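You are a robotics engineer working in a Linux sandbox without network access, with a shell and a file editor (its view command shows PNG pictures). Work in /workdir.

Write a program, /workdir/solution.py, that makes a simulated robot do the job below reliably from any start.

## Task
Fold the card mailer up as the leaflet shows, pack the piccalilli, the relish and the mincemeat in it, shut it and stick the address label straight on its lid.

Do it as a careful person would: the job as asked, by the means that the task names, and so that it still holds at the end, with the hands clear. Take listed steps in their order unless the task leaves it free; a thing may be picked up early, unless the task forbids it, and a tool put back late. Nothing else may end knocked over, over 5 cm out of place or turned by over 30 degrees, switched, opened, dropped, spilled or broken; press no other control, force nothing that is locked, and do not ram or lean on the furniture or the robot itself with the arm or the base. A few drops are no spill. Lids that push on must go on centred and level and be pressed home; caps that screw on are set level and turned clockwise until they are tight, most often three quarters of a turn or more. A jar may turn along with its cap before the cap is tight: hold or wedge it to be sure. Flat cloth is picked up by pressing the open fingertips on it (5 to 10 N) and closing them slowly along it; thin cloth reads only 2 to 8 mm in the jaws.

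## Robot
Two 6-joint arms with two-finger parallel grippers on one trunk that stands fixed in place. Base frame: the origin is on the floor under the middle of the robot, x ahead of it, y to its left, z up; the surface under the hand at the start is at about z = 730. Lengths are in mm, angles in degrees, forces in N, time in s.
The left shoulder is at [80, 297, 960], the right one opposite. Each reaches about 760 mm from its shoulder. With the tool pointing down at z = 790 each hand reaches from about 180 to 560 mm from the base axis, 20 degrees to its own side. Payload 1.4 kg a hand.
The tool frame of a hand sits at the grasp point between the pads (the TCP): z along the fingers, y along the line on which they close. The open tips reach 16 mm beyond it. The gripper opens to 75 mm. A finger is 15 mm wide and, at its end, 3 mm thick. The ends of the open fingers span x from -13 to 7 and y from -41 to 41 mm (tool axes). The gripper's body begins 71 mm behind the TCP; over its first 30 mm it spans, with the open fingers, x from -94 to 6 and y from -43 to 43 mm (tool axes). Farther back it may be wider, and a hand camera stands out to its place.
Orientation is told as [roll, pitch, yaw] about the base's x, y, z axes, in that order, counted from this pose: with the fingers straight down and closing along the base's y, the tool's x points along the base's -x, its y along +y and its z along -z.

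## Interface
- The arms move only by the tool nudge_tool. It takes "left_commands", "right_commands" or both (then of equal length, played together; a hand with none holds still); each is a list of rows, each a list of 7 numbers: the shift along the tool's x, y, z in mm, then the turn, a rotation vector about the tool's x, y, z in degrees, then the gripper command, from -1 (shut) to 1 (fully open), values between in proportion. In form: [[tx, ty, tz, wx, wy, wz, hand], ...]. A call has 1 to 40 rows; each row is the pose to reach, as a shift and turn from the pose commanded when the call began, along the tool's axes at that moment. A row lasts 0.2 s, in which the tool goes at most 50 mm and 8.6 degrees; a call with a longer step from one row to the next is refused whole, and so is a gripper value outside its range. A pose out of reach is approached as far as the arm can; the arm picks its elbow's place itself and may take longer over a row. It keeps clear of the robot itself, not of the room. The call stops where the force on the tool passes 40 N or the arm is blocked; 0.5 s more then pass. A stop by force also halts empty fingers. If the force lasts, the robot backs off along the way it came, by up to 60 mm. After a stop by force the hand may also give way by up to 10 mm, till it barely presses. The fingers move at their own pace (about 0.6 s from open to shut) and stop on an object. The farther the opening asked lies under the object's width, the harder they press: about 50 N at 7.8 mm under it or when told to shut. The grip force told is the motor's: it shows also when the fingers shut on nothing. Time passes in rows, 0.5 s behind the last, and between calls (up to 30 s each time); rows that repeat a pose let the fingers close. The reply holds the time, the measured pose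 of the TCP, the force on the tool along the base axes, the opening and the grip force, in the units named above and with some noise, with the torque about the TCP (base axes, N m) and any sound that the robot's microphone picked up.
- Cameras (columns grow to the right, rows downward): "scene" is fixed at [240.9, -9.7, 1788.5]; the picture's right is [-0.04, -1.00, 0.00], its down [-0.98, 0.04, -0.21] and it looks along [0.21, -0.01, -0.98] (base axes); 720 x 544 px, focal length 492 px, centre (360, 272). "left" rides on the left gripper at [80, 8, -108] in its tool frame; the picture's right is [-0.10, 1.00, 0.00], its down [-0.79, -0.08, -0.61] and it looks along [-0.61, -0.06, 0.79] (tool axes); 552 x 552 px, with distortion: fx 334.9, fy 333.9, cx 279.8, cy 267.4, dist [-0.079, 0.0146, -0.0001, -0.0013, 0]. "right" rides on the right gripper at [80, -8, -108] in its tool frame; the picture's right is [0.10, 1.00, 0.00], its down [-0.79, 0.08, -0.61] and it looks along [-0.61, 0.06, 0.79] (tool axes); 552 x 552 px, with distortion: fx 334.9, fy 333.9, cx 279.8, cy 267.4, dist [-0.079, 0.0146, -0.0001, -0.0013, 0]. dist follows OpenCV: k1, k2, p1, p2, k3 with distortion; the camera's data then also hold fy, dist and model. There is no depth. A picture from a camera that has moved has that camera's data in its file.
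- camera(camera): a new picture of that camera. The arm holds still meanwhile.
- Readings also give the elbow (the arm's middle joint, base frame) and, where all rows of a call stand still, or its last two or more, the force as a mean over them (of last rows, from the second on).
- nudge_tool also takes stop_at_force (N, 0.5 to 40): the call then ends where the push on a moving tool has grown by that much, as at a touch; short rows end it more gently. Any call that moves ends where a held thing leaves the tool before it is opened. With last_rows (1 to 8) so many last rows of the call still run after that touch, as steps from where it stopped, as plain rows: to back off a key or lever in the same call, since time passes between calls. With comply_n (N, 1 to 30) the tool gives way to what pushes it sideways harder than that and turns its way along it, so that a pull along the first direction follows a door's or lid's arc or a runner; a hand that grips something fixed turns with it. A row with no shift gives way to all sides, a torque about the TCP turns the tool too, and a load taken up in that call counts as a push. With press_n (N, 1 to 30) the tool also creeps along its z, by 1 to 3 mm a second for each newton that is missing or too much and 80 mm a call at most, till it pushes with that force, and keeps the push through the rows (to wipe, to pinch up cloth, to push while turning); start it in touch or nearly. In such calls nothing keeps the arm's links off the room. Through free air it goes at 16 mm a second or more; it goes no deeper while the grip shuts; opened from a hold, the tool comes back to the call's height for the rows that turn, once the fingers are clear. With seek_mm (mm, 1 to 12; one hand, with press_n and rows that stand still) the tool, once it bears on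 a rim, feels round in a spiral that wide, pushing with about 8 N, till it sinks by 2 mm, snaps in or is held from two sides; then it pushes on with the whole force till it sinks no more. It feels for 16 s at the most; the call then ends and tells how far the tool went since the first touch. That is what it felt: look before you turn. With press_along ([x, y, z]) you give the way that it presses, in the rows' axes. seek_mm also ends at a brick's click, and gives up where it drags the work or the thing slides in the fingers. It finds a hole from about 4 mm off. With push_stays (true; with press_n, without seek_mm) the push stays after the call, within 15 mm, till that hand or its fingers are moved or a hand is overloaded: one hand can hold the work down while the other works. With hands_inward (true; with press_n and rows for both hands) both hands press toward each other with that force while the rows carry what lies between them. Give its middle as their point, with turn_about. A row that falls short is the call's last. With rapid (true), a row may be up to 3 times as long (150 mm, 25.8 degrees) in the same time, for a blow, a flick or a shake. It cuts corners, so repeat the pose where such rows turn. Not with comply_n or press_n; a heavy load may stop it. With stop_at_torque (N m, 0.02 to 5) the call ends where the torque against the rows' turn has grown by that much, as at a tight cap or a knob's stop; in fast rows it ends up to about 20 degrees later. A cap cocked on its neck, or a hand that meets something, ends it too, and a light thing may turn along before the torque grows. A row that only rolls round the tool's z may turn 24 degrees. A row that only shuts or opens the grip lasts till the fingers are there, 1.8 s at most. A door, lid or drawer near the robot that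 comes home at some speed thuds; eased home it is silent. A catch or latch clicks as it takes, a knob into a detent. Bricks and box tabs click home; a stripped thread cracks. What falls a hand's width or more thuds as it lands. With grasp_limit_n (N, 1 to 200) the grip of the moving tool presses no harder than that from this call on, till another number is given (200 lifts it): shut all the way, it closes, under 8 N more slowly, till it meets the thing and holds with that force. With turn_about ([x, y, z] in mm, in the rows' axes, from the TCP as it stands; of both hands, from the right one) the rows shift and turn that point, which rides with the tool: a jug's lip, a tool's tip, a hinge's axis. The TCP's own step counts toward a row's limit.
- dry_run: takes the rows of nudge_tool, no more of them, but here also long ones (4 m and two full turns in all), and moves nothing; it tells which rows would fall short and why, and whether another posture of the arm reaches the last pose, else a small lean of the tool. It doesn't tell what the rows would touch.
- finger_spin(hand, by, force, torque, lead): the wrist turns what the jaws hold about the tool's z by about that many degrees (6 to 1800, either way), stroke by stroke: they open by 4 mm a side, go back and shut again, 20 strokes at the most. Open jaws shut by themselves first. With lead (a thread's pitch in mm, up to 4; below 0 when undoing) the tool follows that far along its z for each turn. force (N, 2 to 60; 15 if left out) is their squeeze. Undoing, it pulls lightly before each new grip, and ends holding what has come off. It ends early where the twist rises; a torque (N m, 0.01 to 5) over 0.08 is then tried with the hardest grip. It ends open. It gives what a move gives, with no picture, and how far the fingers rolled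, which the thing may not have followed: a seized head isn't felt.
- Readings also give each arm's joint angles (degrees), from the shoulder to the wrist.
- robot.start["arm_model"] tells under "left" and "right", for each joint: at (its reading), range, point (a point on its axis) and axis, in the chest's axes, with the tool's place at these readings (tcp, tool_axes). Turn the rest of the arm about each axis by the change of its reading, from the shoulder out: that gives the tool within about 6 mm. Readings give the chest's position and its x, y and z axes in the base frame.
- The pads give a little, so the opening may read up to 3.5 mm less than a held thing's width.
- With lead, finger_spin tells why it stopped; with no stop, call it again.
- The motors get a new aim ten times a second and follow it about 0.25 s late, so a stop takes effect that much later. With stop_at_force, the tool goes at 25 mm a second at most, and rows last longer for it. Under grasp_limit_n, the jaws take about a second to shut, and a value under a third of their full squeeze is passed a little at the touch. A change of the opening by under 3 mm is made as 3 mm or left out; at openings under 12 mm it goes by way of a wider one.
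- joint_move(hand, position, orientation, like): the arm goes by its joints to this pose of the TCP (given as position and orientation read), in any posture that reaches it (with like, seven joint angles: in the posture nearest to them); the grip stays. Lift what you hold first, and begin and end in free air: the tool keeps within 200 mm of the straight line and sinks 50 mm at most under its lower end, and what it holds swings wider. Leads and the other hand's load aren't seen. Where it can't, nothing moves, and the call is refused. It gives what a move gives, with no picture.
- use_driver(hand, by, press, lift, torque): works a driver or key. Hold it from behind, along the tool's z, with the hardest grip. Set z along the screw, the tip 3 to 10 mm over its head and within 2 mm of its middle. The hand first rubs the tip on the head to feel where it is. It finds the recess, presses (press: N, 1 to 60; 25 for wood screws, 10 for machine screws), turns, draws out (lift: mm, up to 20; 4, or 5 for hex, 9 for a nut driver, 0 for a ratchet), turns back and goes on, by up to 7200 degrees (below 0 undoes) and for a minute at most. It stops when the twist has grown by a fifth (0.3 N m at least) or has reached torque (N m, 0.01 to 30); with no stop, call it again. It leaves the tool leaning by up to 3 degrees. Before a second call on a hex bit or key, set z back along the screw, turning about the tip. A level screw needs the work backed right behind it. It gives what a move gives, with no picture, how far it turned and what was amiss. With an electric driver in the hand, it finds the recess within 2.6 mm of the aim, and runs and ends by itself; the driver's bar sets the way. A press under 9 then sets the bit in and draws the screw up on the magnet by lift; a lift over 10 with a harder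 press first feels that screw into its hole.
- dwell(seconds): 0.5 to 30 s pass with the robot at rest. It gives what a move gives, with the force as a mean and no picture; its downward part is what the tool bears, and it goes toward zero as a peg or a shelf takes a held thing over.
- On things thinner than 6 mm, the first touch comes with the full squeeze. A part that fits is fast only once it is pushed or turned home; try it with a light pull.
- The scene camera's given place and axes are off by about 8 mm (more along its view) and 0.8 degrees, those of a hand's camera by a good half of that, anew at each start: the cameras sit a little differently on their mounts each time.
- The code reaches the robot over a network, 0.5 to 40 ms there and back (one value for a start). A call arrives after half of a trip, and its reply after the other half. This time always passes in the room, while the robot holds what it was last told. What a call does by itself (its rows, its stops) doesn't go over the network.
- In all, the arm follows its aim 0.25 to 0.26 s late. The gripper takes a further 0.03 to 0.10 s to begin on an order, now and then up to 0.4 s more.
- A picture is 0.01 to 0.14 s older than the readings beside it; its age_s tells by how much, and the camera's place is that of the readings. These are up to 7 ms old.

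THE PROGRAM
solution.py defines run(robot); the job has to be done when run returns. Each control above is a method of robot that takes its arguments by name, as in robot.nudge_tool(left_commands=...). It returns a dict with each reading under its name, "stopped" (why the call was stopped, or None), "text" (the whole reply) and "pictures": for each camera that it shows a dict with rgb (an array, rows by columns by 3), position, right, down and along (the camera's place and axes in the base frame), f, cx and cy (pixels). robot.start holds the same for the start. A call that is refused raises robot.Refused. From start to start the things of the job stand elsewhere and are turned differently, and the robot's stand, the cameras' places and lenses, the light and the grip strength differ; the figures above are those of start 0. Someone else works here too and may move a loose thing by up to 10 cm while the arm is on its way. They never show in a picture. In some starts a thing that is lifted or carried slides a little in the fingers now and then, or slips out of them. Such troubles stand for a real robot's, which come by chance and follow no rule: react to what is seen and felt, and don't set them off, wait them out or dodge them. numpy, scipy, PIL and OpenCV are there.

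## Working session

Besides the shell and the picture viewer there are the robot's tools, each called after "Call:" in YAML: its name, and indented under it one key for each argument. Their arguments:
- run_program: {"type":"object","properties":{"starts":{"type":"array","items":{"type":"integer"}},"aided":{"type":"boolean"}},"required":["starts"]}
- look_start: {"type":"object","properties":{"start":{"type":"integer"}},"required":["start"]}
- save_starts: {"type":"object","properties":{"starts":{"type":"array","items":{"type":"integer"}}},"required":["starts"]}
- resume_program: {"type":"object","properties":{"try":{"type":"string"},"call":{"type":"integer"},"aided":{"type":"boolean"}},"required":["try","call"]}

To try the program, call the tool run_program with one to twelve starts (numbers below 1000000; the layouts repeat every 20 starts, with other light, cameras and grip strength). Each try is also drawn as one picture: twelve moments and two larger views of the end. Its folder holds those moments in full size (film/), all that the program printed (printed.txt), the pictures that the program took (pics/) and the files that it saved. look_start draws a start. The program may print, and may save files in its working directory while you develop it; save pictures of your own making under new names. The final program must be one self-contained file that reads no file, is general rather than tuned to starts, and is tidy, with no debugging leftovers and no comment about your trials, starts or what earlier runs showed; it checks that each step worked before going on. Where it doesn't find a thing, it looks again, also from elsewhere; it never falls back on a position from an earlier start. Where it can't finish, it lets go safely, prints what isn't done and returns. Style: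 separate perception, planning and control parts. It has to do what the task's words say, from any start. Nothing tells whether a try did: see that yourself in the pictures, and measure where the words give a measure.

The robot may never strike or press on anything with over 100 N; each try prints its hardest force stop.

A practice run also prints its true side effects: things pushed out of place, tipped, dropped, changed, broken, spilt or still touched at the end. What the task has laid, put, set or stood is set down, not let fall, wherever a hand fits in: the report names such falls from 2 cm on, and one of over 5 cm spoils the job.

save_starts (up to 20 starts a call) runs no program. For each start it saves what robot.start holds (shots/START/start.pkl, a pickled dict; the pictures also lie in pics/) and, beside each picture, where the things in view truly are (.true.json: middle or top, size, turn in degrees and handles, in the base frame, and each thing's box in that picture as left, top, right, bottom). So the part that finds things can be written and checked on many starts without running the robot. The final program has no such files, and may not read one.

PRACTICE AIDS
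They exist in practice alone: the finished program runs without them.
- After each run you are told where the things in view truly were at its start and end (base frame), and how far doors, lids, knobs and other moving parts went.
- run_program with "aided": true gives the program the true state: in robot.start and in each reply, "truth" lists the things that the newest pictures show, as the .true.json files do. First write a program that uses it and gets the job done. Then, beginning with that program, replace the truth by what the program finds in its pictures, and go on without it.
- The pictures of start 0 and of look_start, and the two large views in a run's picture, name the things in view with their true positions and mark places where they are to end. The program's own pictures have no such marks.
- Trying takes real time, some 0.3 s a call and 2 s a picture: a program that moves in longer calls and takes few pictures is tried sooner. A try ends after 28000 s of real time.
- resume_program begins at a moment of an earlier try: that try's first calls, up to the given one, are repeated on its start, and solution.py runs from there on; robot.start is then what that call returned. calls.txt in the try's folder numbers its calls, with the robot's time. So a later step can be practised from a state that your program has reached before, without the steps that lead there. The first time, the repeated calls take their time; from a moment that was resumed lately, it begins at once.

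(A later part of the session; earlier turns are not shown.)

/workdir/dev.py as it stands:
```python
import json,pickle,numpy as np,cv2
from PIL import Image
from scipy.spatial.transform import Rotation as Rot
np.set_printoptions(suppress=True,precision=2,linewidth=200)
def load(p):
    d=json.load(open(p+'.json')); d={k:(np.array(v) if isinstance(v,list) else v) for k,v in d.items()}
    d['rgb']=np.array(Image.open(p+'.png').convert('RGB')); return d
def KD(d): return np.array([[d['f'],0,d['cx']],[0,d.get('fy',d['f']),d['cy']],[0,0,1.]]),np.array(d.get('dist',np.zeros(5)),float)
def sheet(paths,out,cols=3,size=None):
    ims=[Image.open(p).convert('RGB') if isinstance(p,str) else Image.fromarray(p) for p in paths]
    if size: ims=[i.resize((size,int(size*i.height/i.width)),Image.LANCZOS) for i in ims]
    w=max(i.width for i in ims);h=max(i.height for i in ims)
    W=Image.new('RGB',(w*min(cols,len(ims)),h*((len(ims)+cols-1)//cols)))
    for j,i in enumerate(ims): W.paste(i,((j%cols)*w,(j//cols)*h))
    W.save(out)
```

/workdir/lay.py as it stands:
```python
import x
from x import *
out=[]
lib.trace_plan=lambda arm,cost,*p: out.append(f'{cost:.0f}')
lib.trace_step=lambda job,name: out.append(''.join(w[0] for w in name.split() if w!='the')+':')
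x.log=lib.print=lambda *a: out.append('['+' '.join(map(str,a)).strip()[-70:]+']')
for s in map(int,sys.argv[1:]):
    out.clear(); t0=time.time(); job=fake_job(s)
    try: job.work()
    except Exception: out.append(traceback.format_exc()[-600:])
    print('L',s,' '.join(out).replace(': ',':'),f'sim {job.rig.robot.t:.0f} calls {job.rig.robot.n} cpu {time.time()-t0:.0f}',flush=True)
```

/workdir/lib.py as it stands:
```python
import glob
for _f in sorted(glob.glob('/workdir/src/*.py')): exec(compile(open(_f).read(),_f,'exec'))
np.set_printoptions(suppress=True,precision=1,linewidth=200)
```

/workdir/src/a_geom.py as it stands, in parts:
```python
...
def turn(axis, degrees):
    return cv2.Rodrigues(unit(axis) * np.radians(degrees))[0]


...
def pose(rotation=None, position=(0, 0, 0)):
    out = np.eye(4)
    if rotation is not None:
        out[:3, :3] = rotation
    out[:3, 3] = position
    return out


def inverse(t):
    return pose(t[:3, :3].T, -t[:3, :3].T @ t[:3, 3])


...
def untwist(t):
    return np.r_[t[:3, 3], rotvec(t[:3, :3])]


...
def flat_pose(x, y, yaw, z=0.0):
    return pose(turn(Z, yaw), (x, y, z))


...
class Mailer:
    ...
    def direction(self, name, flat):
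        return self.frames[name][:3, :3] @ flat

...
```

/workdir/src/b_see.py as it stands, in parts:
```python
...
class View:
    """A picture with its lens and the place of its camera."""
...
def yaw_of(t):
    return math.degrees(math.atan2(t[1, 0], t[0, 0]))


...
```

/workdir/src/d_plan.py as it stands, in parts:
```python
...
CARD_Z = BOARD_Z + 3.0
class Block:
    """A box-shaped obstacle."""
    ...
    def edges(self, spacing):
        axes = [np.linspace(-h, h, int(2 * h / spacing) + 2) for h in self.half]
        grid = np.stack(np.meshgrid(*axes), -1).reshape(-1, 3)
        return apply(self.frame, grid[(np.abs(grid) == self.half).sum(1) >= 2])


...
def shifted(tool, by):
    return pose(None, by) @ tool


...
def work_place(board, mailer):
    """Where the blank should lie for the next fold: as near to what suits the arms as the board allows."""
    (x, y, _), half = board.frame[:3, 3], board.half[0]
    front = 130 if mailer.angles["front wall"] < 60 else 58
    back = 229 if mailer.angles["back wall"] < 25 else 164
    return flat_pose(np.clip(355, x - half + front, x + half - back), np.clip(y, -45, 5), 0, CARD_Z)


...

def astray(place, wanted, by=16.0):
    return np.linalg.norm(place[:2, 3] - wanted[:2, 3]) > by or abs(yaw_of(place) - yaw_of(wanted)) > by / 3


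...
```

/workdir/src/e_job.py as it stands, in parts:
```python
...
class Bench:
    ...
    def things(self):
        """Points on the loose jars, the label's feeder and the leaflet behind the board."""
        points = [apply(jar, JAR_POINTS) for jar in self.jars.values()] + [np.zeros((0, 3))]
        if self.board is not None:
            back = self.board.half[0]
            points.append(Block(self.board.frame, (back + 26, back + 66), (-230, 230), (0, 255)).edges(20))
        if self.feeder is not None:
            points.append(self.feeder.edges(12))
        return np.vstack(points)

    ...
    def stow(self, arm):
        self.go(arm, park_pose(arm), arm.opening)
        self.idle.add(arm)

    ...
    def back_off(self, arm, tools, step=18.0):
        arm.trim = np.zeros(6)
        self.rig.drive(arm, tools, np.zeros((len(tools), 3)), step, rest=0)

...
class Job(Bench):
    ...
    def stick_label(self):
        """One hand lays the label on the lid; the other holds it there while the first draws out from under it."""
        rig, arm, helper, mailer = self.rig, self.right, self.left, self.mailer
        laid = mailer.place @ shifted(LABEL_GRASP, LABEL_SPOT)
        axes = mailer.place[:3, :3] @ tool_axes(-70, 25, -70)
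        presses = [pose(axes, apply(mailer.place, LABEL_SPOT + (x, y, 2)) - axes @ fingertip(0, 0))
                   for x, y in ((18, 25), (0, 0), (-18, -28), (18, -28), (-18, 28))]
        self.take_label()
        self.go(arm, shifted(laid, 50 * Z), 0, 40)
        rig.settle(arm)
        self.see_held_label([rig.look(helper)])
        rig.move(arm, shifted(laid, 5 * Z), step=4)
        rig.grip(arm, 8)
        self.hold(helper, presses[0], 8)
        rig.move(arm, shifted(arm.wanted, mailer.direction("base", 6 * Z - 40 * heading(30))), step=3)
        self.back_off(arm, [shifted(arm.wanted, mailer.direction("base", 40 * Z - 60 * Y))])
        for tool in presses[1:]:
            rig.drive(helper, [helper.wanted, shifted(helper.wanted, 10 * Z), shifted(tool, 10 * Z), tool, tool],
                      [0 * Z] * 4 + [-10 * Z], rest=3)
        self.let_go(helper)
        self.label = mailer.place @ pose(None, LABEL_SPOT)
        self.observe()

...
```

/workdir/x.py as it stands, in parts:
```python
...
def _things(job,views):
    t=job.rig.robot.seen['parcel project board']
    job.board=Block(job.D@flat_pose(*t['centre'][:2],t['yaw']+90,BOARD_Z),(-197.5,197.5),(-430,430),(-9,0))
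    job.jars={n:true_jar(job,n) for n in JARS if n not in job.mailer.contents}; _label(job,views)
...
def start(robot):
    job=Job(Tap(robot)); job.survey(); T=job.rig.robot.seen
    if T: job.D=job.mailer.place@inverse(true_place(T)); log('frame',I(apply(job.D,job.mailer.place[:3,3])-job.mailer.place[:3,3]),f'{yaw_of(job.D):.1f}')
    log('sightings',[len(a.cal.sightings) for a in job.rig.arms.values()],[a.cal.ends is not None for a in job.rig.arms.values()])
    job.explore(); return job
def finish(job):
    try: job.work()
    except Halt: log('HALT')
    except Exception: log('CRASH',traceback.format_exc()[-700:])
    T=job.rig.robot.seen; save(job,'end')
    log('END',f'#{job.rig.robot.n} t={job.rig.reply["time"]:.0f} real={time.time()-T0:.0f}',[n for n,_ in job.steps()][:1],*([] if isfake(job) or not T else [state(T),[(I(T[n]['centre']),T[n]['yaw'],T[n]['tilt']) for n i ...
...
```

```bash
cd /workdir && python - <<'E'
s=open('x.py').read()
s=s.replace('''    t=job.rig.robot.seen['parcel project board']
    job.board=Block(job.D@flat_pose(*t['centre'][:2],t['yaw']+90,BOARD_Z),(-197.5,197.5),(-430,430),(-9,0))''','''    if job.board is None: job.board=Block(job.mailer.place,(-130.5,264),(-430,430),(-12,-3))''')
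open('x.py','w').write(s)
s=open('src/e_job.py').read()
s=s.replace('''        self.back_off(arm, [shifted(arm.wanted, mailer.direction("base", 40 * Z - 60 * Y))])
''','''        self.stow(arm)
''')
open('src/e_job.py','w').write(s)
E
cat > all.sh <<'E'
export OMP_NUM_THREADS=1 OPENBLAS_NUM_THREADS=1; cd /workdir
echo ${@:-0 1 2 3 4 5 6 7 8 9 10 11 12 13 14 15 16 17 18 19} | xargs -n 1 -P 2 python lay.py 2>&1 | sed 's/\[PLATFORM gap right 2\] //g' | cut -c1-420
E
sh all.sh
```

```text
L 0 rfe:rl:37 ffw:16 sb:fbw:50 fre:34 fle:35 frw:29 llb:12 flw:22 pp:3 pr:2 pm:42 4 pm:2 flw:6 frw:8 ftf:9 sl:26 sm:slo: sim 963 calls 404 cpu 30
L 1 mpa:1 mra:1 sb:rfe:[PLATFORM gap right 1] rl:40 sb:ffw:16 fbw:194 [he back wall:the right hand finds no free way to [ 464. -154.  822.].] fre:33 fle:38 frw:269 llb:14 flw:20 pp:3 pr:2 pm:2 flw:6 frw:29 ftf:9 sl:26 sm:slo: sim 984 calls 417 cpu 37
L 2 mra:0 rfe:rl:39 ffw:16 fbw:101 fre:37 fle:33 frw:30 llb:13 flw:22 pp:3 pr:2 pm:4 2 pm:2 flw:6 frw:8 ftf:9 sl:26 sm:slo: sim 973 calls 407 cpu 29
L 3 mpa:0 rfe:rl:36 ffw:16 fbw:51 fre:37 fle:34 frw:29 llb:13 flw:22 pp:3 pr:2 pm:13 2 pm:2 flw:6 frw:9 ftf:9 sl:26 sm:slo: sim 973 calls 408 cpu 29
L 5 sb:rfe:rl:53 sb:ffw:16 fbw:[fold the back wall:the right hand has no room at [ 449. -100.  796.].] fbw:[fold the back wall:the right hand has no room at [ 449. -100.  796.].] fbw:[fold the back wall:the right hand has no room at [ 449. -100.  796.].] fbw:[fold the back wall:the right hand has no room at [ 449. -100.  796.].] fbw:[fold the back wall:the right hand has no room at [ 449. -100.  796.].] sim 178 calls
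L 4 mpa:0 sb:rfe:rl:43 ffw:17 fbw:147 fre:38 fle:33 frw:35 llb:14 flw:20 pp:3 pr:4 pm:2 flw:7 frw:11 ftf:9 sl:26 sm:slo: sim 973 calls 405 cpu 30
L 6 rfe:rl:37 ffw:16 sb:fbw:52 fre:35 fle:34 frw:29 llb:13 flw:20 pp:3 pr:2 pm:21 flw:6 frw:8 ftf:9 sl:26 sm:slo: sim 941 calls 393 cpu 29
L 7 rfe:rl:37 ffw:16 fbw:51 fre:38 fle:34 frw:29 llb:12 flw:19 pp:3 pr:2 pm:2 flw:6 frw:10 ftf:9 sl:26 sm:slo: sim 946 calls 388 cpu 29
L 8 rfe:rl:39 ffw:17 fbw:100 fre:38 fle:32 frw:34 llb:14 flw:19 pp:4 pr:2 pm:3 1 pm:2 flw:6 frw:8 ftf:9 sl:26 sm:slo: sim 947 calls 398 cpu 29
L 9 mra:0 sb:rfe:rl:40 ffw:16 fbw:105 fre:37 fle:33 frw:30 llb:13 flw:24 pp:4 pr:2 pm:2 flw:6 frw:8 ftf:9 sl:26 sm:slo: sim 976 calls 404 cpu 29
L 10 mpa:0 mra:0 sb:rfe:rl:39 ffw:16 sb:fbw:100 fre:35 fle:34 frw:29 llb:13 flw:27 pp:3 pr:2 pm:21 flw:6 frw:8 ftf:9 sl:26 sm:slo: sim 988 calls 420 cpu 30
L 11 rfe:rl:38 ffw:16 sb:fbw:54 fre:35 fle:33 frw:29 llb:13 flw:23 pp:3 pr:2 pm:21 flw:6 frw:8 ftf:9 sl:26 sm:slo: sim 926 calls 391 cpu 28
L 12 mpa:0 mra:0 sb:rfe:rl:40 ffw:16 sb:fbw:58 fre:34 fle:33 frw:30 llb:13 flw:24 pp:3 pr:2 pm:198 20 pm:2 flw:6 frw:8 ftf:9 sl:26 sm:slo: sim 1018 calls 432 cpu 31
L 13 sb:rfe:rl:39 ffw:16 fbw:105 fre:36 fle:32 frw:29 llb:13 flw:19 pp:5 pr:2 pm:2 flw:6 frw:8 ftf:9 sl:26 sm:slo: sim 958 calls 395 cpu 30
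L 14 sb:rfe:rl:39 ffw:16 fbw:103 fre:35 fle:33 frw:29 llb:13 flw:20 pp:3 pr:2 0 pr:2 pm:7 1 pm:2 flw:6 frw:8 ftf:9 sl:26 sm:slo: sim 985 calls 415 cpu 31
L 16 mra:1 sb:rfe:[PLATFORM gap right -3] [PLATFORM gap right -3] [PLATFORM gap right -3] rl:53 sb:ffw:16 fbw:[fold the back wall:the right hand has no room at [ 449. -107.  796.].] fbw:[fold the back wall:the right hand has no room at [ 449. -107.  796.].] fbw:[fold the back wall:the right hand has no room at [ 449. -107.  796.].] fbw:[fold the back wall:the right hand has no room at [ 449. -107.  796.].] fbw:[fold 
L 15 mpa:0 sb:rfe:rl:39 ffw:16 sb:fbw:50 fre:34 fle:35 frw:29 llb:12 flw:20 pp:3 pr:2 pm:2 flw:6 frw:8 ftf:9 sl:26 sm:slo: sim 981 calls 411 cpu 30
L 17 mra:0 rfe:rl:39 ffw:16 sb:fbw:50 fre:34 fle:35 frw:29 llb:12 flw:19 pp:3 pr:2 pm:42 4 pm:2 flw:6 frw:8 ftf:9 sl:26 sm:slo: sim 976 calls 415 cpu 30
L 18 mpa:0 mra:0 sb:rfe:rl:39 ffw:16 fbw:105 fre:35 fle:32 frw:29 llb:13 flw:24 pp:3 pr:2 pm:2 flw:6 frw:8 ftf:9 sl:26 sm:slo: sim 992 calls 415 cpu 30
L 19 mpa:0 sb:rfe:rl:38 ffw:16 fbw:103 fre:35 fle:36 frw:29 llb:13 flw:20 pp:5 pr:2 pm:44 5 pm:2 flw:6 frw:8 ftf:9 sl:26 sm:slo: sim 1001 calls 415 cpu 30
```

```bash
cd /workdir && python - <<'E'
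s=open('src/d_plan.py').read()
s=s.replace('''    (x, y, _), half = board.frame[:3, 3], board.half[0]''','''    x, half = board.frame[0, 3], board.half[0]''')
s=s.replace("back = 229 if","back = 222 if").replace("np.clip(y, -45, 5), 0, CARD_Z)","-5, 0, CARD_Z)")
s=s.replace("def astray(place, wanted, by=16.0):\n    return np.linalg.norm(place[:2, 3] - wanted[:2, 3]) > by or abs(yaw_of(place) - yaw_of(wanted)) > by / 3",
"def astray(place, wanted):\n    x, y, *_, yaw = untwist(inverse(wanted) @ place)\n    return not (-8 < x < 14 and abs(y) < 20 and abs(yaw) < 5)")
open('src/d_plan.py','w').write(s)
s=open('src/e_job.py').read()
s=s.replace('''            back = self.board.half[0]
            points.append(Block(self.board.frame, (back + 26, back + 66), (-230, 230), (0, 255)).edges(20))''','''            foot = self.board.frame @ pose(turn(Y, 30), (self.board.half[0] + 26) * X)
            points.append(Block(foot, (0, 10), (-230, 230), (0, 290)).edges(20))''')
open('src/e_job.py','w').write(s)
E
sh all.sh 1 5 16 10 12 19; cat > solution.py <<'E'
import sys; sys.path.insert(0,'/workdir')
from x import *
def run(robot):
    HALT.add(('*',3)); finish(start(robot))
E
```

```text
L 5 sb:rfe:rl:35 sb:ffw:16 fbw:51 fre:35 fle:37 frw:33 llb:13 flw:19 pp:5 pr:2 pm:2 flw:6 frw:8 ftf:9 sl:26 sm:slo: sim 972 calls 400 cpu 30
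L 1 mpa:1 mra:1 sb:rfe:rl:35 sb:ffw:16 fbw:51 fre:35 fle:38 frw:29 llb:13 flw:26 pp:3 pr:2 pm:2 flw:6 frw:8 ftf:9 sl:26 sm:slo: sim 1012 calls 421 cpu 31
L 16 mra:1 sb:rfe:rl:35 sb:ffw:16 fbw:51 fre:35 fle:34 frw:34 [PLATFORM gap right 0] llb:13 flw:20 pp:8 pr:2 pm:2 flw:6 frw:8 ftf:9 sl:26 sm:slo: sim 992 calls 411 cpu 30
L 10 mpa:0 mra:2 sb:rfe:rl:36 ffw:16 sb:fbw:51 fre:35 fle:34 frw:29 llb:13 flw:19 pp:3 pr:2 pm:21 flw:6 frw:8 ftf:9 sl:26 sm:slo: sim 992 calls 420 cpu 30
L 12 mpa:0 mra:0 sb:rfe:[ot raise the front edge:the right hand cannot reach [390. -40. 768.].] rfe:[ot raise the front edge:the right hand cannot reach [390. -40. 768.].] rfe:[ot raise the front edge:the right hand cannot reach [390. -40. 768.].] rfe:[ot raise the front edge:the right hand cannot reach [390. -40. 768.].] rfe:[ot raise the front edge:the right hand cannot reach [390. -40. 768.].] sim 215 calls 87 cpu
L 19 mpa:0 mra:0 mma:5 sb:rfe:rl:35 ffw:16 fbw:51 fre:35 fle:37 frw:29 llb:13 flw:19 pp:3 pr:2 pm:2 flw:6 frw:8 ftf:9 sl:26 sm:slo: sim 1019 calls 426 cpu 30
```

```bash
cd /workdir && python - <<'E'
s=open('src/d_plan.py').read()
s=s.replace('''    return flat_pose(np.clip(355, x - half + front, x + half - back), -5, 0, CARD_Z)''','''    x = np.clip(355, x - half + front, x + half - back)
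    return flat_pose(x, -5 - 1.6 * max(x - 390, 0), 0, CARD_Z)''')
open('src/d_plan.py','w').write(s)
E
sh all.sh 12 15
```

```text
L 12 mpa:0 mra:0 rfe:rl:40 ffw:16 sb:fbw:54 fre:32 fle:37 frw:31 llb:12 flw:24 pp:3 pr:2 pm:198 20 pm:2 flw:6 frw:8 ftf:9 sl:26 sm:slo: sim 1002 calls 425 cpu 30
L 15 mpa:0 sb:rfe:rl:38 ffw:16 sb:fbw:51 fre:37 fle:34 frw:29 llb:13 flw:22 pp:3 pr:2 pm:2 flw:6 frw:8 ftf:9 sl:26 sm:slo: sim 976 calls 411 cpu 31
```

Call:
run_program:
  starts: [16,10,12,7]
  aided: true

```text
start 16: the program ran to its end; ended at 238 s after 101 calls; force stops 0; side effects: none; picture: runs/078_start16/film.png
truly, at the start (base frame, mm): card mailer middle [285.0, -53.0, 740.0], turned -90.0 degrees; piccalilli middle [245.0, 297.0, 758.0], turned 142.0 degrees; card mailer inside top [289.0, -53.0, 742.0], turned -90.0 degrees; relish middle [209.0, 186.0, 758.0], turned 102.0 degrees; mincemeat middle [515.0, 282.0, 758.0], turned 1.0 degrees; address label middle [399.0, -389.0, 814.0], turned -90.0 degrees; card mailer front wall middle [208.0, -53.0, 740.0], turned to 0.0 degrees (shut 90.0, open 0.0); card mailer right outer wall middle [285.0, -171.0, 740.0], turned to 0.0 degrees (shut 90.0, open 0.0); card mailer back wall middle [364.0, -54.0, 740.0], turned to -0.0 degrees (shut 90.0, open 0.0); card mailer right front ear middle [208.0, -163.0, 740.0], turned to -0.0 degrees (shut 90.0, open 0.0); parcel project board middle [352.0, -54.0, 734.0], turned -90.0 degrees; card mailer right wall top middle [284.0, -201.0, 740.0], turned to -0.0 degrees (shut 90.0, open 0.0); card mailer right back ear middle [361.0, -164.0, 740.0], turned to 0.0 degrees (shut 90.0, open 0.0); card mailer left inner wall middle [287.0,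 123.0, 740.0], turned to -0.0 degrees (shut 90.0, open 0.0); card mailer left wall top middle [286.0, 94.0, 740.0], turned to -0.0 degrees (shut 90.0, open 0.0); card mailer left outer wall middle [286.0, 64.0, 740.0], turned to 0.0 degrees (shut 90.0, open 0.0)
truly, at the end (base frame, mm): card mailer middle [296.0, -36.0, 741.0], turned -92.0 degrees; piccalilli middle [245.0, 297.0, 758.0], turned 142.0 degrees; card mailer inside top [300.0, -36.0, 742.0], turned -92.0 degrees; relish middle [340.0, 266.0, 758.0], turned 102.0 degrees; mincemeat middle [515.0, 282.0, 758.0], turned 1.0 degrees; address label middle [399.0, -389.0, 814.0], turned -90.0 degrees; card mailer right back ear middle [369.0, -148.0, 741.0], turned to 0.0 degrees (shut 90.0, open 0.0); card mailer left inner wall middle [302.0, 141.0, 741.0], turned to -0.0 degrees (shut 90.0, open 0.0); card mailer left wall top middle [301.0, 112.0, 741.0], turned to -0.0 degrees (shut 90.0, open 0.0); card mailer right outer wall middle [292.0, -153.0, 741.0], turned to 0.0 degrees (shut 90.0, open 0.0); card mailer left outer wall middle [300.0, 82.0, 741.0], turned to 0.0 degrees (shut 90.0, open 0.0); card mailer left back ear middle [376.0, 71.0, 741.0], turned to 0.0 degrees (shut 90.0, open 0.0); card mailer right wall top middle [291.0, -183.0, 741.0], turned to -0.0 degrees (shut 90.0, open 0.0); parcel project board middle [352.0, -54.0, 734.0], turned -90.0 degrees; card mailer back wall middle [374.0, -38.0, 740.0], turned to 0.0 degrees (shut 90.0, open 0.0); card mailer right inner wall middle [290.0, -212.0, 741.0], turned to -0.0 degrees (shut 90.0, open 0.0)
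truly, parts that move: card mailer front wall turns from 90 (shut) to 0 (open) degrees: 0 at the start, 0 to 0 on the way, 0 at the end; card mailer right outer wall turns from 90 (shut) to 0 (open) degrees: 0 at the start, 0 to 0 on the way, 0 at the end; card mailer back wall turns from 90 (shut) to 0 (open) degrees: -0 at the start, -0 to -0 on the way, 0 at the end; card mailer right front ear turns from 90 (shut) to 0 (open) degrees: -0 at the start, -0 to -0 on the way, 0 at the end; card mailer right wall top turns from 90 (shut) to 0 (open) degrees: -0 at the start, -0 to -0 on the way, -0 at the end; card mailer right back ear turns from 90 (shut) to 0 (open) degrees: 0 at the start, 0 to 0 on the way, 0 at the end; card mailer left inner wall turns from 90 (shut) to 0 (open) degrees: -0 at the start, -0 to -0 on the way, -0 at the end; card mailer left wall top turns from 90 (shut) to 0 (open) degrees: -0 at the start, -0 to -0 on the way, -0 at the end

start 10: the program ran to its end; ended at 254 s after 114 calls; force stops 0; side effects: none; picture: runs/078_start10/film.png
truly, at the start (base frame, mm): card mailer middle [391.0, -155.0, 740.0], turned -91.0 degrees; piccalilli middle [318.0, 29.0, 758.0], turned -95.0 degrees; card mailer inside top [395.0, -155.0, 742.0], turned -91.0 degrees; relish middle [359.0, 141.0, 758.0], turned 171.0 degrees; mincemeat middle [625.0, 185.0, 758.0], turned -104.0 degrees; address label middle [499.0, -492.0, 814.0], turned -91.0 degrees; card mailer right front ear middle [312.0, -263.0, 740.0], turned to -0.0 degrees (shut 90.0, open 0.0); card mailer right outer wall middle [388.0, -272.0, 740.0], turned to 0.0 degrees (shut 90.0, open 0.0); card mailer front wall middle [313.0, -153.0, 740.0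], turned to 0.0 degrees (shut 90.0, open 0.0); card mailer right wall top middle [387.0, -302.0, 740.0], turned to -0.0 degrees (shut 90.0, open 0.0); card mailer right inner wall middle [387.0, -331.0, 740.0], turned to -0.0 degrees (shut 90.0, open 0.0); card mailer right back ear middle [465.0, -266.0, 740.0], turned to 0.0 degrees (shut 90.0, open 0.0); card mailer back wall middle [469.0, -157.0, 740.0], turned to -0.0 degrees (shut 90.0, open 0.0); parcel project board middle [458.0, -156.0, 734.0], turned -91.0 degrees; card mailer left front ear middle [316.0, -44.0, 740.0], turned to -0.0 degrees (shut 90.0, open 0.0); card mailer left outer wall middle [393.0, -37.0, 740.0], turned to 0.0 degrees (shut 90.0, open 0.0)
truly, at the end (base frame, mm): card mailer middle [390.0, -117.0, 740.0], turned -93.0 degrees; piccalilli middle [518.0, 228.0, 758.0], turned -66.0 degrees; card mailer inside top [394.0, -117.0, 742.0], turned -93.0 degrees; relish middle [574.0, 223.0, 758.0], turned 171.0 degrees; mincemeat middle [625.0, 185.0, 758.0], turned -104.0 degrees; address label middle [499.0, -492.0, 814.0], turned -91.0 degrees; card mailer left inner wall middle [398.0, 59.0, 741.0], turned to 0.1 degrees (shut 90.0, open 0.0); card mailer back wall middle [468.0, -121.0, 740.0], turned to -0.0 degrees (shut 90.0, open 0.0); parcel project board middle [458.0, -156.0, 734.0], turned -91.0 degrees; card mailer front wall middle [313.0, -114.0, 741.0], turned to 0.0 degrees (shut 90.0, open 0.0); card mailer left wall top middle [397.0, 30.0, 740.0], turned to -0.0 degrees (shut 90.0, open 0.0); card mailer right outer wall middle [385.0, -235.0, 740.0], turned to 0.0 degrees (shut 90.0, open 0.0); card mailer right back ear middle [462.0, -230.0, 741.0], turned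 to 0.0 degrees (shut 90.0, open 0.0); card mailer left outer wall middle [396.0, 0.0, 740.0], turned to 0.0 degrees (shut 90.0, open 0.0); card mailer right front ear middle [309.0, -223.0, 741.0], turned to 0.0 degrees (shut 90.0, open 0.0); card mailer left back ear middle [472.0, -11.0, 741.0], turned to 0.0 degrees (shut 90.0, open 0.0)
truly, parts that move: card mailer right front ear turns from 90 (shut) to 0 (open) degrees: -0 at the start, -0 to -0 on the way, 0 at the end; card mailer right outer wall turns from 90 (shut) to 0 (open) degrees: 0 at the start, 0 to 0 on the way, 0 at the end; card mailer front wall turns from 90 (shut) to 0 (open) degrees: 0 at the start, 0 to 0 on the way, 0 at the end; card mailer right wall top turns from 90 (shut) to 0 (open) degrees: -0 at the start, -0 to -0 on the way, -0 at the end; card mailer right inner wall turns from 90 (shut) to 0 (open) degrees: -0 at the start, -0 to -0 on the way, -0 at the end; card mailer right back ear turns from 90 (shut) to 0 (open) degrees: 0 at the start, 0 to 0 on the way, 0 at the end; card mailer back wall turns from 90 (shut) to 0 (open) degrees: -0 at the start, -0 to -0 on the way, -0 at the end; card mailer left front ear turns from 90 (shut) to 0 (open) degrees: -0 at the start, -0 to -0 on the way, 0 at the end

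start 12: the program ran to its end; ended at 363 s after 167 calls; force stops 0; side effects: none; picture: runs/078_start12/film.png
truly, at the start (base frame, mm): card mailer middle [445.0, -100.0, 740.0], turned -90.0 degrees; piccalilli middle [369.0, 154.0, 758.0], turned 127.0 degrees; card mailer inside top [449.0, -100.0, 742.0], turned -90.0 degrees; relish middle [446.0, 166.0, 758.0], turned -111.0 degrees; mincemeat middle [722.0, 193.0, 755.0], turned -115.0 degrees; address label middle [561.0, -435.0, 814.0], turned -90.0 degrees; card mailer right front ear middle [368.0, -210.0, 740.0], turned to -0.0 degrees (shut 90.0, open 0.0); card mailer right outer wall middle [445.0, -218.0, 740.0], turned to 0.0 degrees (shut 90.0, open 0.0); card mailer right wall top middle [445.0, -247.0, 740.0], turned to -0.0 degrees (shut 90.0, open 0.0); card mailer right inner wall middle [445.0, -276.0, 740.0], turned to -0.0 degrees (shut 90.0, open 0.0); card mailer front wall middle [367.0, -100.0, 740.0], turned to 0.0 degrees (shut 90.0, open 0.0); card mailer left front ear middle [368.0, 10.0, 740.0], turned to -0.0 degrees (shut 90.0, open 0.0); card mailer right back ear middle [522.0, -210.0, 740.0], turned to 0.0 degrees (shut 90.0, open 0.0); card mailer left inner wall middle [445.0, 76.0, 740.0], turned to -0.0 degrees (shut 90.0, open 0.0); card mailer left wall top middle [445.0, 47.0, 740.0], turned to -0.0 degrees (shut 90.0, open 0.0); card mailer left outer wall middle [445.0, 17.0, 740.0], turned to 0.0 degrees (shut 90.0, open 0.0)
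truly, at the end (base frame, mm): card mailer middle [409.0, -61.0, 740.0], turned -87.0 degrees; piccalilli middle [515.0, 221.0, 758.0], turned 147.0 degrees; card mailer inside top [413.0, -61.0, 742.0], turned -87.0 degrees; relish middle [434.0, 263.0, 758.0], turned -111.0 degrees; mincemeat middle [722.0, 193.0, 755.0], turned -115.0 degrees; address label middle [561.0, -435.0, 814.0], turned -90.0 degrees; card mailer right front ear middle [358.0, -174.0, 765.0], turned to -1.3 degrees (shut 90.0, open 0.0); card mailer front wall middle [353.0, -64.0, 766.0], turned to 79.1 degrees (shut 90.0, open 0.0); card mailer left front ear middle [347.0, 45.0, 765.0], turned to -1.3 degrees (shut 90.0, open 0.0); card mailer left inner wall middle [401.0, 115.0, 741.0], turned to 0.0 degrees (shut 90.0, open 0.0); card mailer left wall top middle [402.0, 86.0, 740.0], turned to 0.0 degrees (shut 90.0, open 0.0); card mailer left outer wall middle [404.0, 56.0, 740.0], turned to -0.0 degrees (shut 90.0, open 0.0); card mailer right outer wall middle [415.0, -179.0, 741.0], turned to 0.1 degrees (shut 90.0, open 0.0); card mailer right wall top middle [417.0, -209.0, 741.0], turned to -0.0 degrees (shut 90.0, open 0.0); card mailer left back ear middle [476.0, 52.0, 755.0], turned to 0.0 degrees (shut 90.0, open 0.0); card mailer right back ear middle [487.0, -167.0, 755.0], turned to 0.0 degrees (shut 90.0, open 0.0)
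truly, parts that move: card mailer right front ear turns from 90 (shut) to 0 (open) degrees: -0 at the start, -2.4 to 0.1 on the way, -1.3 at the end; card mailer right outer wall turns from 90 (shut) to 0 (open) degrees: 0 at the start, 0 to 0.2 on the way, 0.1 at the end; card mailer right wall top turns from 90 (shut) to 0 (open) degrees: -0 at the start, -0 to -0 on the way, -0 at the end; card mailer right inner wall turns from 90 (shut) to 0 (open) degrees: -0 at the start, -0 to -0 on the way, -0 at the end; card mailer front wall turns from 90 (shut) to 0 (open) degrees: 0 at the start, 0 to 135.6 on the way, 79.1 at the end; card mailer left front ear turns from 90 (shut) to 0 (open) degrees: -0 at the start, -2.4 to -0 on the way, -1.3 at the end; card mailer right back ear turns from 90 (shut) to 0 (open) degrees: 0 at the start, 0 to 0 on the way, 0 at the end; card mailer left inner wall turns from 90 (shut) to 0 (open) degrees: -0 at the start, -0 to -0 on the way, 0 at the end

start 7: the program ran to its end; ended at 750 s after 312 calls; force stops 0; side effects: none; picture: runs/078_start7/film.png
truly, at the start (base frame, mm): card mailer middle [357.0, 18.0, 740.0], turned -90.0 degrees; piccalilli middle [330.0, 373.0, 758.0], turned 3.0 degrees; card mailer inside top [361.0, 18.0, 742.0], turned -90.0 degrees; relish middle [448.0, 358.0, 758.0], turned -90.0 degrees; mincemeat middle [534.0, 308.0, 758.0], turned -75.0 degrees; address label middle [474.0, -317.0, 814.0], turned -90.0 degrees; card mailer right front ear middle [281.0, -92.0, 740.0], turned to -0.0 degrees (shut 90.0, open 0.0); card mailer front wall middle [280.0, 17.0, 740.0], turned to 0.0 degrees (shut 90.0, open 0.0); card mailer right outer wall middle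 [358.0, -100.0, 740.0], turned to 0.0 degrees (shut 90.0, open 0.0); card mailer right wall top middle [358.0, -130.0, 740.0], turned to -0.0 degrees (shut 90.0, open 0.0); card mailer right inner wall middle [358.0, -159.0, 740.0], turned to -0.0 degrees (shut 90.0, open 0.0); card mailer right back ear middle [434.0, -92.0, 740.0], turned to 0.0 degrees (shut 90.0, open 0.0); parcel project board middle [424.0, 18.0, 734.0], turned -90.0 degrees; card mailer back wall middle [436.0, 18.0, 740.0], turned to -0.0 degrees (shut 90.0, open 0.0); card mailer left front ear middle [280.0, 127.0, 740.0], turned to -0.0 degrees (shut 90.0, open 0.0); card mailer left outer wall middle [357.0, 135.0, 740.0], turned to 0.0 degrees (shut 90.0, open 0.0)
truly, at the end (base frame, mm): card mailer middle [361.0, 20.0, 740.0], turned -110.0 degrees; piccalilli middle [330.0, 373.0, 758.0], turned 3.0 degrees; card mailer inside top [365.0, 19.0, 742.0], turned -110.0 degrees; relish middle [448.0, 358.0, 758.0], turned -90.0 degrees; mincemeat middle [534.0, 308.0, 758.0], turned -75.0 degrees; address label middle [474.0, -317.0, 814.0], turned -90.0 degrees; card mailer right lid wing middle [405.0, -101.0, 839.0], turned to -1.4 degrees (shut 90.0, open 0.0); card mailer tuck flap middle [459.0, -16.0, 908.0], turned to -0.6 degrees (shut 90.0, open 0.0); card mailer right inner wall middle [323.0, -84.0, 808.0], turned to 74.3 degrees (shut 90.0, open 0.0); card mailer lid middle [438.0, -8.0, 839.0], turned to -0.7 degrees (shut 90.0, open 0.0); card mailer right wall top middle [318.0, -98.0, 785.0], turned to 2.9 degrees (shut 90.0, open 0.0); card mailer left lid wing middle [472.0, 84.0, 839.0], turned to 0.1 degrees (shut 90.0, open 0.0); card mailer right back ear middle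 [368.0, -72.0, 771.0], turned to 98.4 degrees (shut 90.0, open 0.0); card mailer left front ear middle [359.0, 121.0, 770.0], turned to 72.6 degrees (shut 90.0, open 0.0); card mailer right outer wall middle [324.0, -81.0, 762.0], turned to 51.9 degrees (shut 90.0, open 0.0); card mailer right front ear middle [297.0, -51.0, 770.0], turned to 85.8 degrees (shut 90.0, open 0.0)
truly, parts that move: card mailer right front ear turns from 90 (shut) to 0 (open) degrees: -0 at the start, -2.5 to 150 on the way, 85.8 at the end; card mailer front wall turns from 90 (shut) to 0 (open) degrees: 0 at the start, 0 to 135.7 on the way, 76.6 at the end; card mailer right outer wall turns from 90 (shut) to 0 (open) degrees: 0 at the start, 0 to 90.6 on the way, 51.9 at the end; card mailer right wall top turns from 90 (shut) to 0 (open) degrees: -0 at the start, -11.3 to 65.2 on the way, 2.9 at the end; card mailer right inner wall turns from 90 (shut) to 0 (open) degrees: -0 at the start, -0 to 124.9 on the way, 74.3 at the end; card mailer right back ear turns from 90 (shut) to 0 (open) degrees: 0 at the start, -17.2 to 163.9 on the way, 98.4 at the end; card mailer back wall turns from 90 (shut) to 0 (open) degrees: -0 at the start, -0 to 143.8 on the way, 72.9 at the end; card mailer left front ear turns from 90 (shut) to 0 (open) degrees: -0 at the start, -2.5 to 152.5 on the way, 72.6 at the end
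```

```bash
cd /workdir; grep -h END runs/078*/log.txt | cut -c1-60; ls -l --time-style=full-iso runs/078*/log.txt | cut -c30-; cat runs/078_start12/log.txt | cut -c1-130 | grep -v "^   s "; grep -v "^   s " runs/078_start10/log.txt | cut -c1-130 
```

```text
END #114 t=254 real=287 ['slide the blank'] M390,-117,740 y-
END #167 t=363 real=418 ['slide the blank'] M409,-61,740 y-8
END #101 t=238 real=262 ['slide the blank'] M296,-36,741 y-9
END #312 t=750 real=1144 ['fold the right wall'] M361,20,740
 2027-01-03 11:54:46.140823598 +0000 runs/078_start10/log.txt
 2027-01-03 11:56:57.327585580 +0000 runs/078_start12/log.txt
 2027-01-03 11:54:22.082269300 +0000 runs/078_start16/log.txt
 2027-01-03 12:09:03.155832703 +0000 runs/078_start7/log.txt
frame -1,2,0 -0.1
sightings [14, 13] [True, True]
STEP move the piccalilli aside #70 t=160 real=174 cpu=6
   plan l 0 |0/0/0 20/0/0
 JAR piccalilli 368,156,739 true 368,156,739 tilt 0
  gripped t=169 l -76,254,23 m 0,0,-1 F 0,0,1 w42 M445,-100,740 y-90 t0
  set t=177 l 70,320,23 m 1,0,0 F 0,0,-3 w42 
 JAR piccalilli 515,223,739 true 515,223,739 tilt 0
STEP move the relish aside #83 t=180 real=196 cpu=7
   plan l 0 |0/0/0 0/0/0
 JAR relish 445,168,739 true 445,168,739 tilt 0
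  gripped t=190 l 0,266,22 m -1,0,-2 F 0,1,-1 w42 
  set t=194 l -11,362,23 m 0,2,0 F 0,0,-3 w41 
 JAR relish 434,265,739 true 434,265,739 tilt 0
STEP raise the front edge #96 t=197 real=215 cpu=7
  pinched t=213 r -39,-36,1 m -2,-1,1 F 0,0,-27 w63 M444,-100,740
  rolled t=217 r -41,-38,2 m -4,-3,2 F 0,0,-27 w59 fw=35
 SEE M444,-100,740 y-90 t0  
STEP raise the lid #111 t=228 real=253 cpu=8
   plan l 40 |-120/20/-60 |0/58/60 80/45/80
  hold t=240 l -93,27,1 m -2,-3,1 F 0,0,-9 w0 M443,-100,749 t9 fw=9
  under t=242 r 215,-73,21 m 1,2,8 F 1,0,0 w60 
  hold t=249 l -13,53,-5 m 2,3,-4 F -1,0,-22 w0 M444,-100,740 t0 bw=6 fw=10 lid=5
  raised t=254 r 39,-75,154 m -6,0,-6 F -1,0,1 w60 bw=91 lid=9
 SEE M444,-100,740 y-90 t0  
STEP fold the front wall #125 t=266 real=301 cpu=9
   plan l 16 |-0/20/-60 |91/12/42 91/17/73
  hold t=276 l 9,58,-1 m -3,3,-3 F 0,0,-27 w0 bw=39
  set t=300 r -29,-40,25 m -3,2,1 F 4,-1,-6 w70 fw=136 lfe=-2 rfe=-2
 SEE M444,-100,740 y-90 t0  
STEP slide the blank #145 t=310 real=359 cpu=10
  hold t=324 r -3,0,1 m -3,0,1 F 0,0,-6 w70 fw=80
  slid t=328 r -72,110,2 m 0,17,2 F -1,0,-5 w70 M418,-74,740 y-87 bw=36
  slid t=329 r -72,105,2 m -1,12,2 F -1,-2,-5 w70 fw=79
  slid t=330 r -71,92,1 m 0,-1,1 F -1,-2,-5 w70 
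 SEE M416,-74,740 y-87 t0 bw=36 fw=79 
STEP slide the blank #157 t=344 real=395 cpu=11
  hold t=350 r -2,0,1 m -2,0,1 F 0,0,-6 w70 M416,-74,740
  slid t=354 r -32,68,1 m 8,-1,1 F -2,3,-7 w70 M410,-62,740
  slid t=354 r -33,70,1 m 7,0,1 F -3,3,-7 w69 
  slid t=355 r -35,72,1 m 4,3,1 F -3,3,-6 w70 M409,-61,740
 SEE M409,-61,740 y-87 t0 fw=79 
STEP slide the blank #167 t=363 real=418 cpu=11
HALT
END #167 t=363 real=418 ['slide the blank'] M409,-61,740 y-87 t0 bw=36 fw=79 [('515,221,758', 147.0, 0), ('434,263,758', -111.0, 0
frame -3,-1,0 -0.3
sightings [14, 14] [True, True]
STEP move the piccalilli aside #70 t=169 real=183 cpu=6
   plan l 0 |0/0/0 30/0/0
 JAR piccalilli 316,28,739 true 316,28,739 tilt 0
  gripped t=179 l -77,184,20 m -1,1,-4 F -1,0,0 w41 M391,-155,740 y-91 t0
  set t=187 l 118,386,21 m -1,6,0 F 0,-1,-3 w41 
 JAR piccalilli 517,226,739 true 517,226,739 tilt 0
STEP move the relish aside #83 t=191 real=207 cpu=7
   plan l 1 |0/15/0 0/15/0
 JAR relish 358,140,739 true 358,140,739 tilt 0
  gripped t=202 l -35,295,24 m 2,-1,0 F 0,0,0 w41 
  set t=211 l 178,381,24 m -4,1,1 F 1,0,-4 w41 
 JAR relish 573,221,739 true 573,221,739 tilt 0
STEP slide the blank #95 t=214 real=232 cpu=7
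  hold t=220 r 0,1,1 m 0,1,1 F 0,0,-6 w70 
  slid t=225 r 0,153,0 m 5,2,0 F 0,3,-6 w70 M390,-135,740 y-92
 SEE M390,-135,740 y-92 t0  
STEP slide the blank #104 t=236 real=260 cpu=8
  hold t=241 r -1,-1,1 m -1,-1,1 F 0,0,-6 w70 
  slid t=245 r 0,133,0 m 6,1,0 F 0,3,-6 w70 M390,-117,740 y-93
  slid t=246 r 0,133,1 m 6,2,1 F -1,3,-6 w70 
  slid t=247 r 1,133,1 m 6,2,1 F -1,3,-6 w70 
 SEE M390,-117,740 y-93 t0  
STEP slide the blank #114 t=254 real=287 cpu=8
HALT
END #114 t=254 real=287 ['slide the blank'] M390,-117,740 y-93 t0  [('518,228,758', -66.0, 0), ('574,223,758', 171.0, 0), ('625,18
```

```bash
cd /workdir && grep -v "^   s " runs/078_start7/log.txt | cut -c1-150; cat > ob.py <<'E'
from x import *
from dev import sheet
def load(p):
    d=pickle.load(open(p,'rb')); vs=[]
    for w in d['views']:
        v=View.__new__(View); v.__dict__.update(w); v.rgb=cv2.imdecode(w['png'],1); v.image=cv2.GaussianBlur(v.rgb.astype(np.float32),(0,0),.7); vs.append(v)
    d['views']=vs; return d
if __name__=='__main__':
    ps=sorted(glob.glob(sys.argv[1])); ims=[v.rgb for p in ps for v in load(p)['views']]; print(ps)
    sheet(ims[:20],'v/s.png',int(sys.argv[3]) if len(sys.argv)>3 else 4,int(sys.argv[2]) if len(sys.argv)>2 else 360)
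E
python ob.py 'runs/078_start7/mailer*' 330 5
```

```text
frame -10,-2,0 -0.5
sightings [14, 14] [True, True]
STEP slide the blank #69 t=181 real=192 cpu=7
  hold t=188 l -2,1,1 m -2,1,1 F 0,0,-6 w70 M357,18,740 y-90 t0
  slid t=189 l 3,-13,1 m -4,8,1 F 1,-3,-7 w70 M359,14,740
  slid t=190 l 4,-16,2 m -4,5,2 F 1,-4,-8 w70 
  slid t=191 l 4,-16,2 m -4,5,2 F 2,-5,-9 w70 
 SEE M359,14,740 y-90 t0  
STEP raise the front edge #80 t=202 real=216 cpu=7
  pinched t=220 r -39,-33,-1 m -2,2,-1 F 0,0,-27 w66 M358,14,740
  rolled t=226 r -45,-35,-3 m -8,0,-3 F 1,0,-26 w54 fw=32
 SEE M358,14,740 y-90 t0  
STEP raise the lid #94 t=241 real=260 cpu=8
   plan l 34 |-120/20/-60 |0/45/80 60/45/80
  hold t=254 l -93,31,1 m -3,1,1 F 0,0,-9 w0 M357,14,749 t9 fw=9
  under t=256 r 214,-74,22 m 1,1,6 F 0,0,-1 w60 
  hold t=263 l -20,54,-4 m -5,4,-3 F 0,0,-23 w0 M358,14,740 t0 bw=6 fw=10 lid=4
  raised t=268 r 39,-79,153 m -8,-4,-8 F -1,0,0 w60 bw=92 lid=8
 SEE M358,14,740 y-90 t0  
STEP fold the front wall #108 t=282 real=312 cpu=10
   plan l 16 |-0/20/-60 |90/9/58 90/17/73
  hold t=303 l 14,55,-1 m -6,0,-3 F 0,1,-26 w0 bw=41
  set t=326 r -28,-41,25 m -2,1,1 F 3,1,-4 w70 fw=136 lfe=-2 rfe=-2
 SEE M359,14,740 y-90 t0  
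STEP fold the back wall #129 t=338 real=381 cpu=12
   plan l 47 |-0/10/-150 |20/45/80 80/45/60 |-20/58/100 0/12/100
  hold t=353 l -2,181,3 m -2,1,1 F 0,0,-28 w0 
  set t=367 r -50,-76,127 m 0,-1,2 F 1,2,-4 w60 
  off t=371 r 128,-112,190 m 4,1,4 F -1,0,0 w60 
  set t=401 r -5,-60,40 m -2,2,-1 F -2,-1,-6 w0 bw=144 lbe=-17 lid=9 rbe=-17
 SEE M354,8,741 y-90 t0 lbe=-6 rbe=-6 
STEP fold the right ears #155 t=419 real=496 cpu=15
   plan l 36 |-90/20/-60 |-60/12/20 -60/32/80 |-0/22/140 -60/32/80
  hold t=430 l -4,24,3 m -4,-1,1 F 0,0,-17 w0 M354,8,740 bw=85 fw=80 lbe=-6
  set t=446 r -39,-59,28 m 0,6,7 F -1,0,-1 w44 fw=66 rfe=150
  off t=448 r -33,-104,70 m 4,3,1 F -1,-1,0 w44 fw=67 rfe=86
  set t=468 r 45,-63,20 m 3,1,0 F 1,2,0 w44 M354,9,740 rbe=157
  off t=469 r 30,-106,72 m 5,4,3 F -1,0,-1 w44 rbe=90
 SEE M354,9,740 y-90 t0 lbe=-6 rbe=90 rfe=86 
STEP fold the left ears #178 t=480 real=583 cpu=21
   plan r 36 |-60/20/30 |80/22/-80 80/32/-100 |100/45/-120 80/22/-100
  hold t=492 r -23,-27,0 m -3,-2,-1 F 0,0,-15 w0 fw=70 rfe=74
  set t=509 l -40,63,22 m 1,-1,2 F -1,-2,0 w44 fw=70
  off t=511 l -25,104,68 m 6,-5,-1 F -1,2,1 w44 lfe=88
  set t=527 l 44,64,19 m 2,0,-1 F 0,-1,1 w44 M355,9,740 lbe=155 lfe=88
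  off t=529 l 35,111,67 m 4,1,-2 F -1,1,2 w44 bw=70 fw=67 lbe=89 lfe=71 rfe=73
 SEE M355,9,740 y-90 t0 lbe=89 lfe=71 rbe=90 rfe=73 
STEP fold the right wall #201 t=541 real=674 cpu=26
   plan l 55 |-90/24/-90 |-20/22/120 -20/22/120 |-3/52/83 -0/20/-0 |-40/12/20
  took t=549 l -50,57,20 m 2,-3,1 F 0,0,0 w2 M357,9,741 bw=72 fw=89
  carry t=550 l -50,57,20 m 2,-3,1 F 0,0,0 w2 
  carry t=562 l -52,65,16 m -1,5,-3 F 0,-1,2 w2 M355,18,759 t9 fw=84 low=4
  carry t=572 l -50,61,21 m 1,1,2 F 0,-1,-6 w3 M359,14,741 y-88 t1 fw=87 rfe=74 rin=14 row=21 rwt=25
 SEE M359,14,741 y-88 t1 fw=87 lbe=89 lfe=71 rbe=90 rfe=74 rin=14 row=21 rwt=25 
   roll t=574 r -25,-138,10 m -3,-2,-7 F 0,0,2 w28 M361,15,741 t0 fw=89 rfe=86 row=54 rwt=9
   roll t=575 r -20,-146,26 m 2,-4,-4 F 0,1,0 w54 M360,15,741 rfe=88 row=72 rwt=10
   roll t=576 r -21,-139,37 m 1,-1,-1 F 0,1,0 w72 y-89 rfe=89 rin=4 row=82 rwt=13
   roll t=578 r -26,-116,32 m -4,1,-1 F 0,0,0 w72 rbe=91 rfe=90 rin=8 row=90 rwt=19
   roll t=579 r -26,-103,23 m -4,0,0 F 1,2,-4 w72 M360,15,740 rbe=93 rin=13 rwt=36
   roll t=581 r -25,-98,14 m -3,-2,0 F 0,2,-5 w62 rbe=99 rin=26 rwt=65
   roll t=582 r -23,-92,14 m -1,3,4 F 1,1,-7 w53 rbe=100 rfe=91 rin=56 rwt=58
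   roll t=583 r -21,-92,9 m 1,3,2 F 1,0,-5 w40 rbe=88 rfe=89 rin=90 row=88 rwt=52
   roll t=585 r -22,-90,12 m 0,5,7 F 2,0,-8 w29 rbe=89 rin=108 row=89 rwt=45
  squeeze t=587 r -22,-81,12 m 0,7,6 F 1,0,-4 w17 rbe=90 rfe=90 rin=118 row=90 rwt=49
  rub t=594 r -24,-89,12 m -2,-2,6 F 1,1,-8 w13 M359,9,741 rin=119 rwt=54
  squeeze t=596 r -23,-92,11 m -1,-4,5 F 1,1,-4 w8 M359,9,740 rin=124 row=91 rwt=55
   call 231 nudge_tool stopped in row 15 (right hand): the held thing left the tool; the commanded pose is now the measured one
  rub t=605 r -23,-87,11 m -1,0,5 F 1,0,-8 w9 M359,12,740 rwt=54
  squeeze t=607 r -23,-88,11 m -1,-1,5 F 1,1,-4 w9 
  rub t=614 r -24,-82,11 m -2,5,5 F 1,0,-7 w14 M358,15,741 y-88 fw=90 rin=120 row=90 rwt=52
  squeeze t=616 r -24,-85,10 m -2,2,4 F 1,0,-3 w9 rin=125 row=91 rwt=54
  rub t=624 r -25,-82,11 m -3,5,5 F 1,0,-7 w14 M356,15,741 rin=119 row=90 rwt=53
   call 242 nudge_tool right hand out of reach, approached as far as the arm can: row 1 (row 1: the arm can't take that pose from this posture; short 
   call 244 nudge_tool stopped in row 4 (right hand): the held thing left the tool; the commanded pose is now the measured one
  released t=632 r -43,-85,75 m 2,-5,-1 F -1,1,1 w30 M352,4,752 y-90 t7 fw=91 lfe=72 low=7 rbe=87 rfe=89 rin=75 row=83 rwt=33
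  pressed t=639 r -10,-78,57 m 3,2,1 F 0,0,-12 w6 M354,8,740 t0 fw=90 rbe=96 rfe=87 rin=82 row=57 rwt=35
 SEE M354,9,740 y-90 t0 lfe=72 rbe=90 rfe=86 rin=74 row=52 rwt=33 
STEP fold the right wall #261 t=652 real=934 cpu=28
   plan l 27 |-90/32/-90 |-0/22/120 -0/22/120 |-3/52/83 -0/15/-0 |-40/12/0
  took t=661 l -49,46,20 m 3,-2,1 F 0,0,0 w2 M357,9,741 t1 bw=70 fw=89 rfe=86
  carry t=662 l -49,46,20 m 3,-2,1 F 0,0,0 w2 
  carry t=682 l -47,53,19 m 5,5,0 F 0,-2,-6 w2 M360,18,740 y-88
 SEE M360,18,740 y-88 t0 fw=90 lbe=89 lfe=72 rbe=90 rfe=86 rin=74 row=52 rwt=33 
   roll t=684 r -28,-102,8 m -6,-6,-6 F 0,1,-2 w62 
   call 277 nudge_tool stopped in row 3 (right hand): the held thing left the tool; the commanded pose is now the measured one
   roll t=689 r -26,-100,6 m -4,-5,-4 F 0,1,-3 w52 M360,17,740 fw=89 rbe=105 rfe=87 rin=94 row=61 rwt=22
   roll t=690 r -26,-91,10 m -4,4,3 F 1,0,-6 w50 M360,18,740 rbe=127 rfe=88 rin=120 row=74 rwt=-7
   roll t=691 r -26,-83,12 m -4,12,7 F 3,-1,-8 w50 M360,18,741 t1 fw=90 rbe=149 rfe=89 rin=123 row=83 rwt=-11
  squeeze t=693 r -22,-70,13 m 0,18,7 F 1,-2,-3 w49 M362,17,741 y-87 bw=82 fw=88 rbe=162 rin=124 row=86
  rub t=699 r -22,-75,14 m 0,12,8 F 1,-1,-8 w49 M363,11,742 y-88 bw=81 fw=86 rin=119 row=84 rwt=-5
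  squeeze t=701 r -22,-76,13 m -1,12,7 F 1,-1,-4 w49 
   call 288 nudge_tool right hand out of reach, approached as far as the arm can: row 1 (row 1: the arm can't take that pose from this posture; short 
  rub t=708 r -24,-75,12 m -2,13,6 F 1,-1,-7 w49 M361,12,741 fw=87 rbe=164 rin=118 rwt=-3
  squeeze t=710 r -23,-76,12 m -2,11,6 F 1,-1,-3 w49 M362,12,741
  rub t=716 r -25,-80,11 m -3,7,5 F 1,-1,-6 w49 M360,13,741 fw=88 rbe=155 rfe=88 rin=119 row=78 rwt=3
  squeeze t=718 r -25,-81,10 m -3,7,4 F 1,-1,-2 w49 M360,14,741
  rub t=725 r -26,-79,11 m -4,9,5 F 1,-1,-6 w49 t0 rin=120
   call 297 nudge_tool right hand out of reach, approached as far as the arm can: row 1 (row 1: the arm can't take that pose from this posture; short 
  released t=729 r -34,-91,59 m 8,-9,-14 F -3,0,10 w49 M354,-8,765 y-91 t15 fw=89 low=15 rbe=136 rin=119 row=72 rwt=-3
  pressed t=738 r -57,-91,48 m -42,-15,-9 F 3,2,-10 w49 M353,-20,760 y-108 t11 fw=80 lfe=73 low=11 rbe=150 rfe=94 rin=124 row=78 rwt=-9
 SEE M361,20,740 y-110 t0 lfe=73 rbe=98 rfe=86 rin=74 row=52 rwt=3 
STEP fold the right wall #312 t=750 real=1144 cpu=30
HALT
END #312 t=750 real=1144 ['fold the right wall'] M361,20,740 y-110 t0 bw=73 fw=77 lbe=89 lfe=73 low=3 rbe=98 rfe=86 rin=74 row=52 rwt=3 [('330,373,758
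['runs/078_start7/mailer0080.pkl', 'runs/078_start7/mailer0094.pkl', 'runs/078_start7/mailer0108.pkl', 'runs/078_start7/mailer0129.pkl', 'runs/078_start7/mailer0155.pkl', 'runs/078_start7/mailer0178.pkl', 'runs/078_start7/mailer0201.pkl', 'runs/078_start7/mailer0216.pkl', 'runs/078_start7/mailer0261.pkl', 'runs/078_start7/mailer0275.pkl', 'runs/078_start7/mailer0312.pkl']
```

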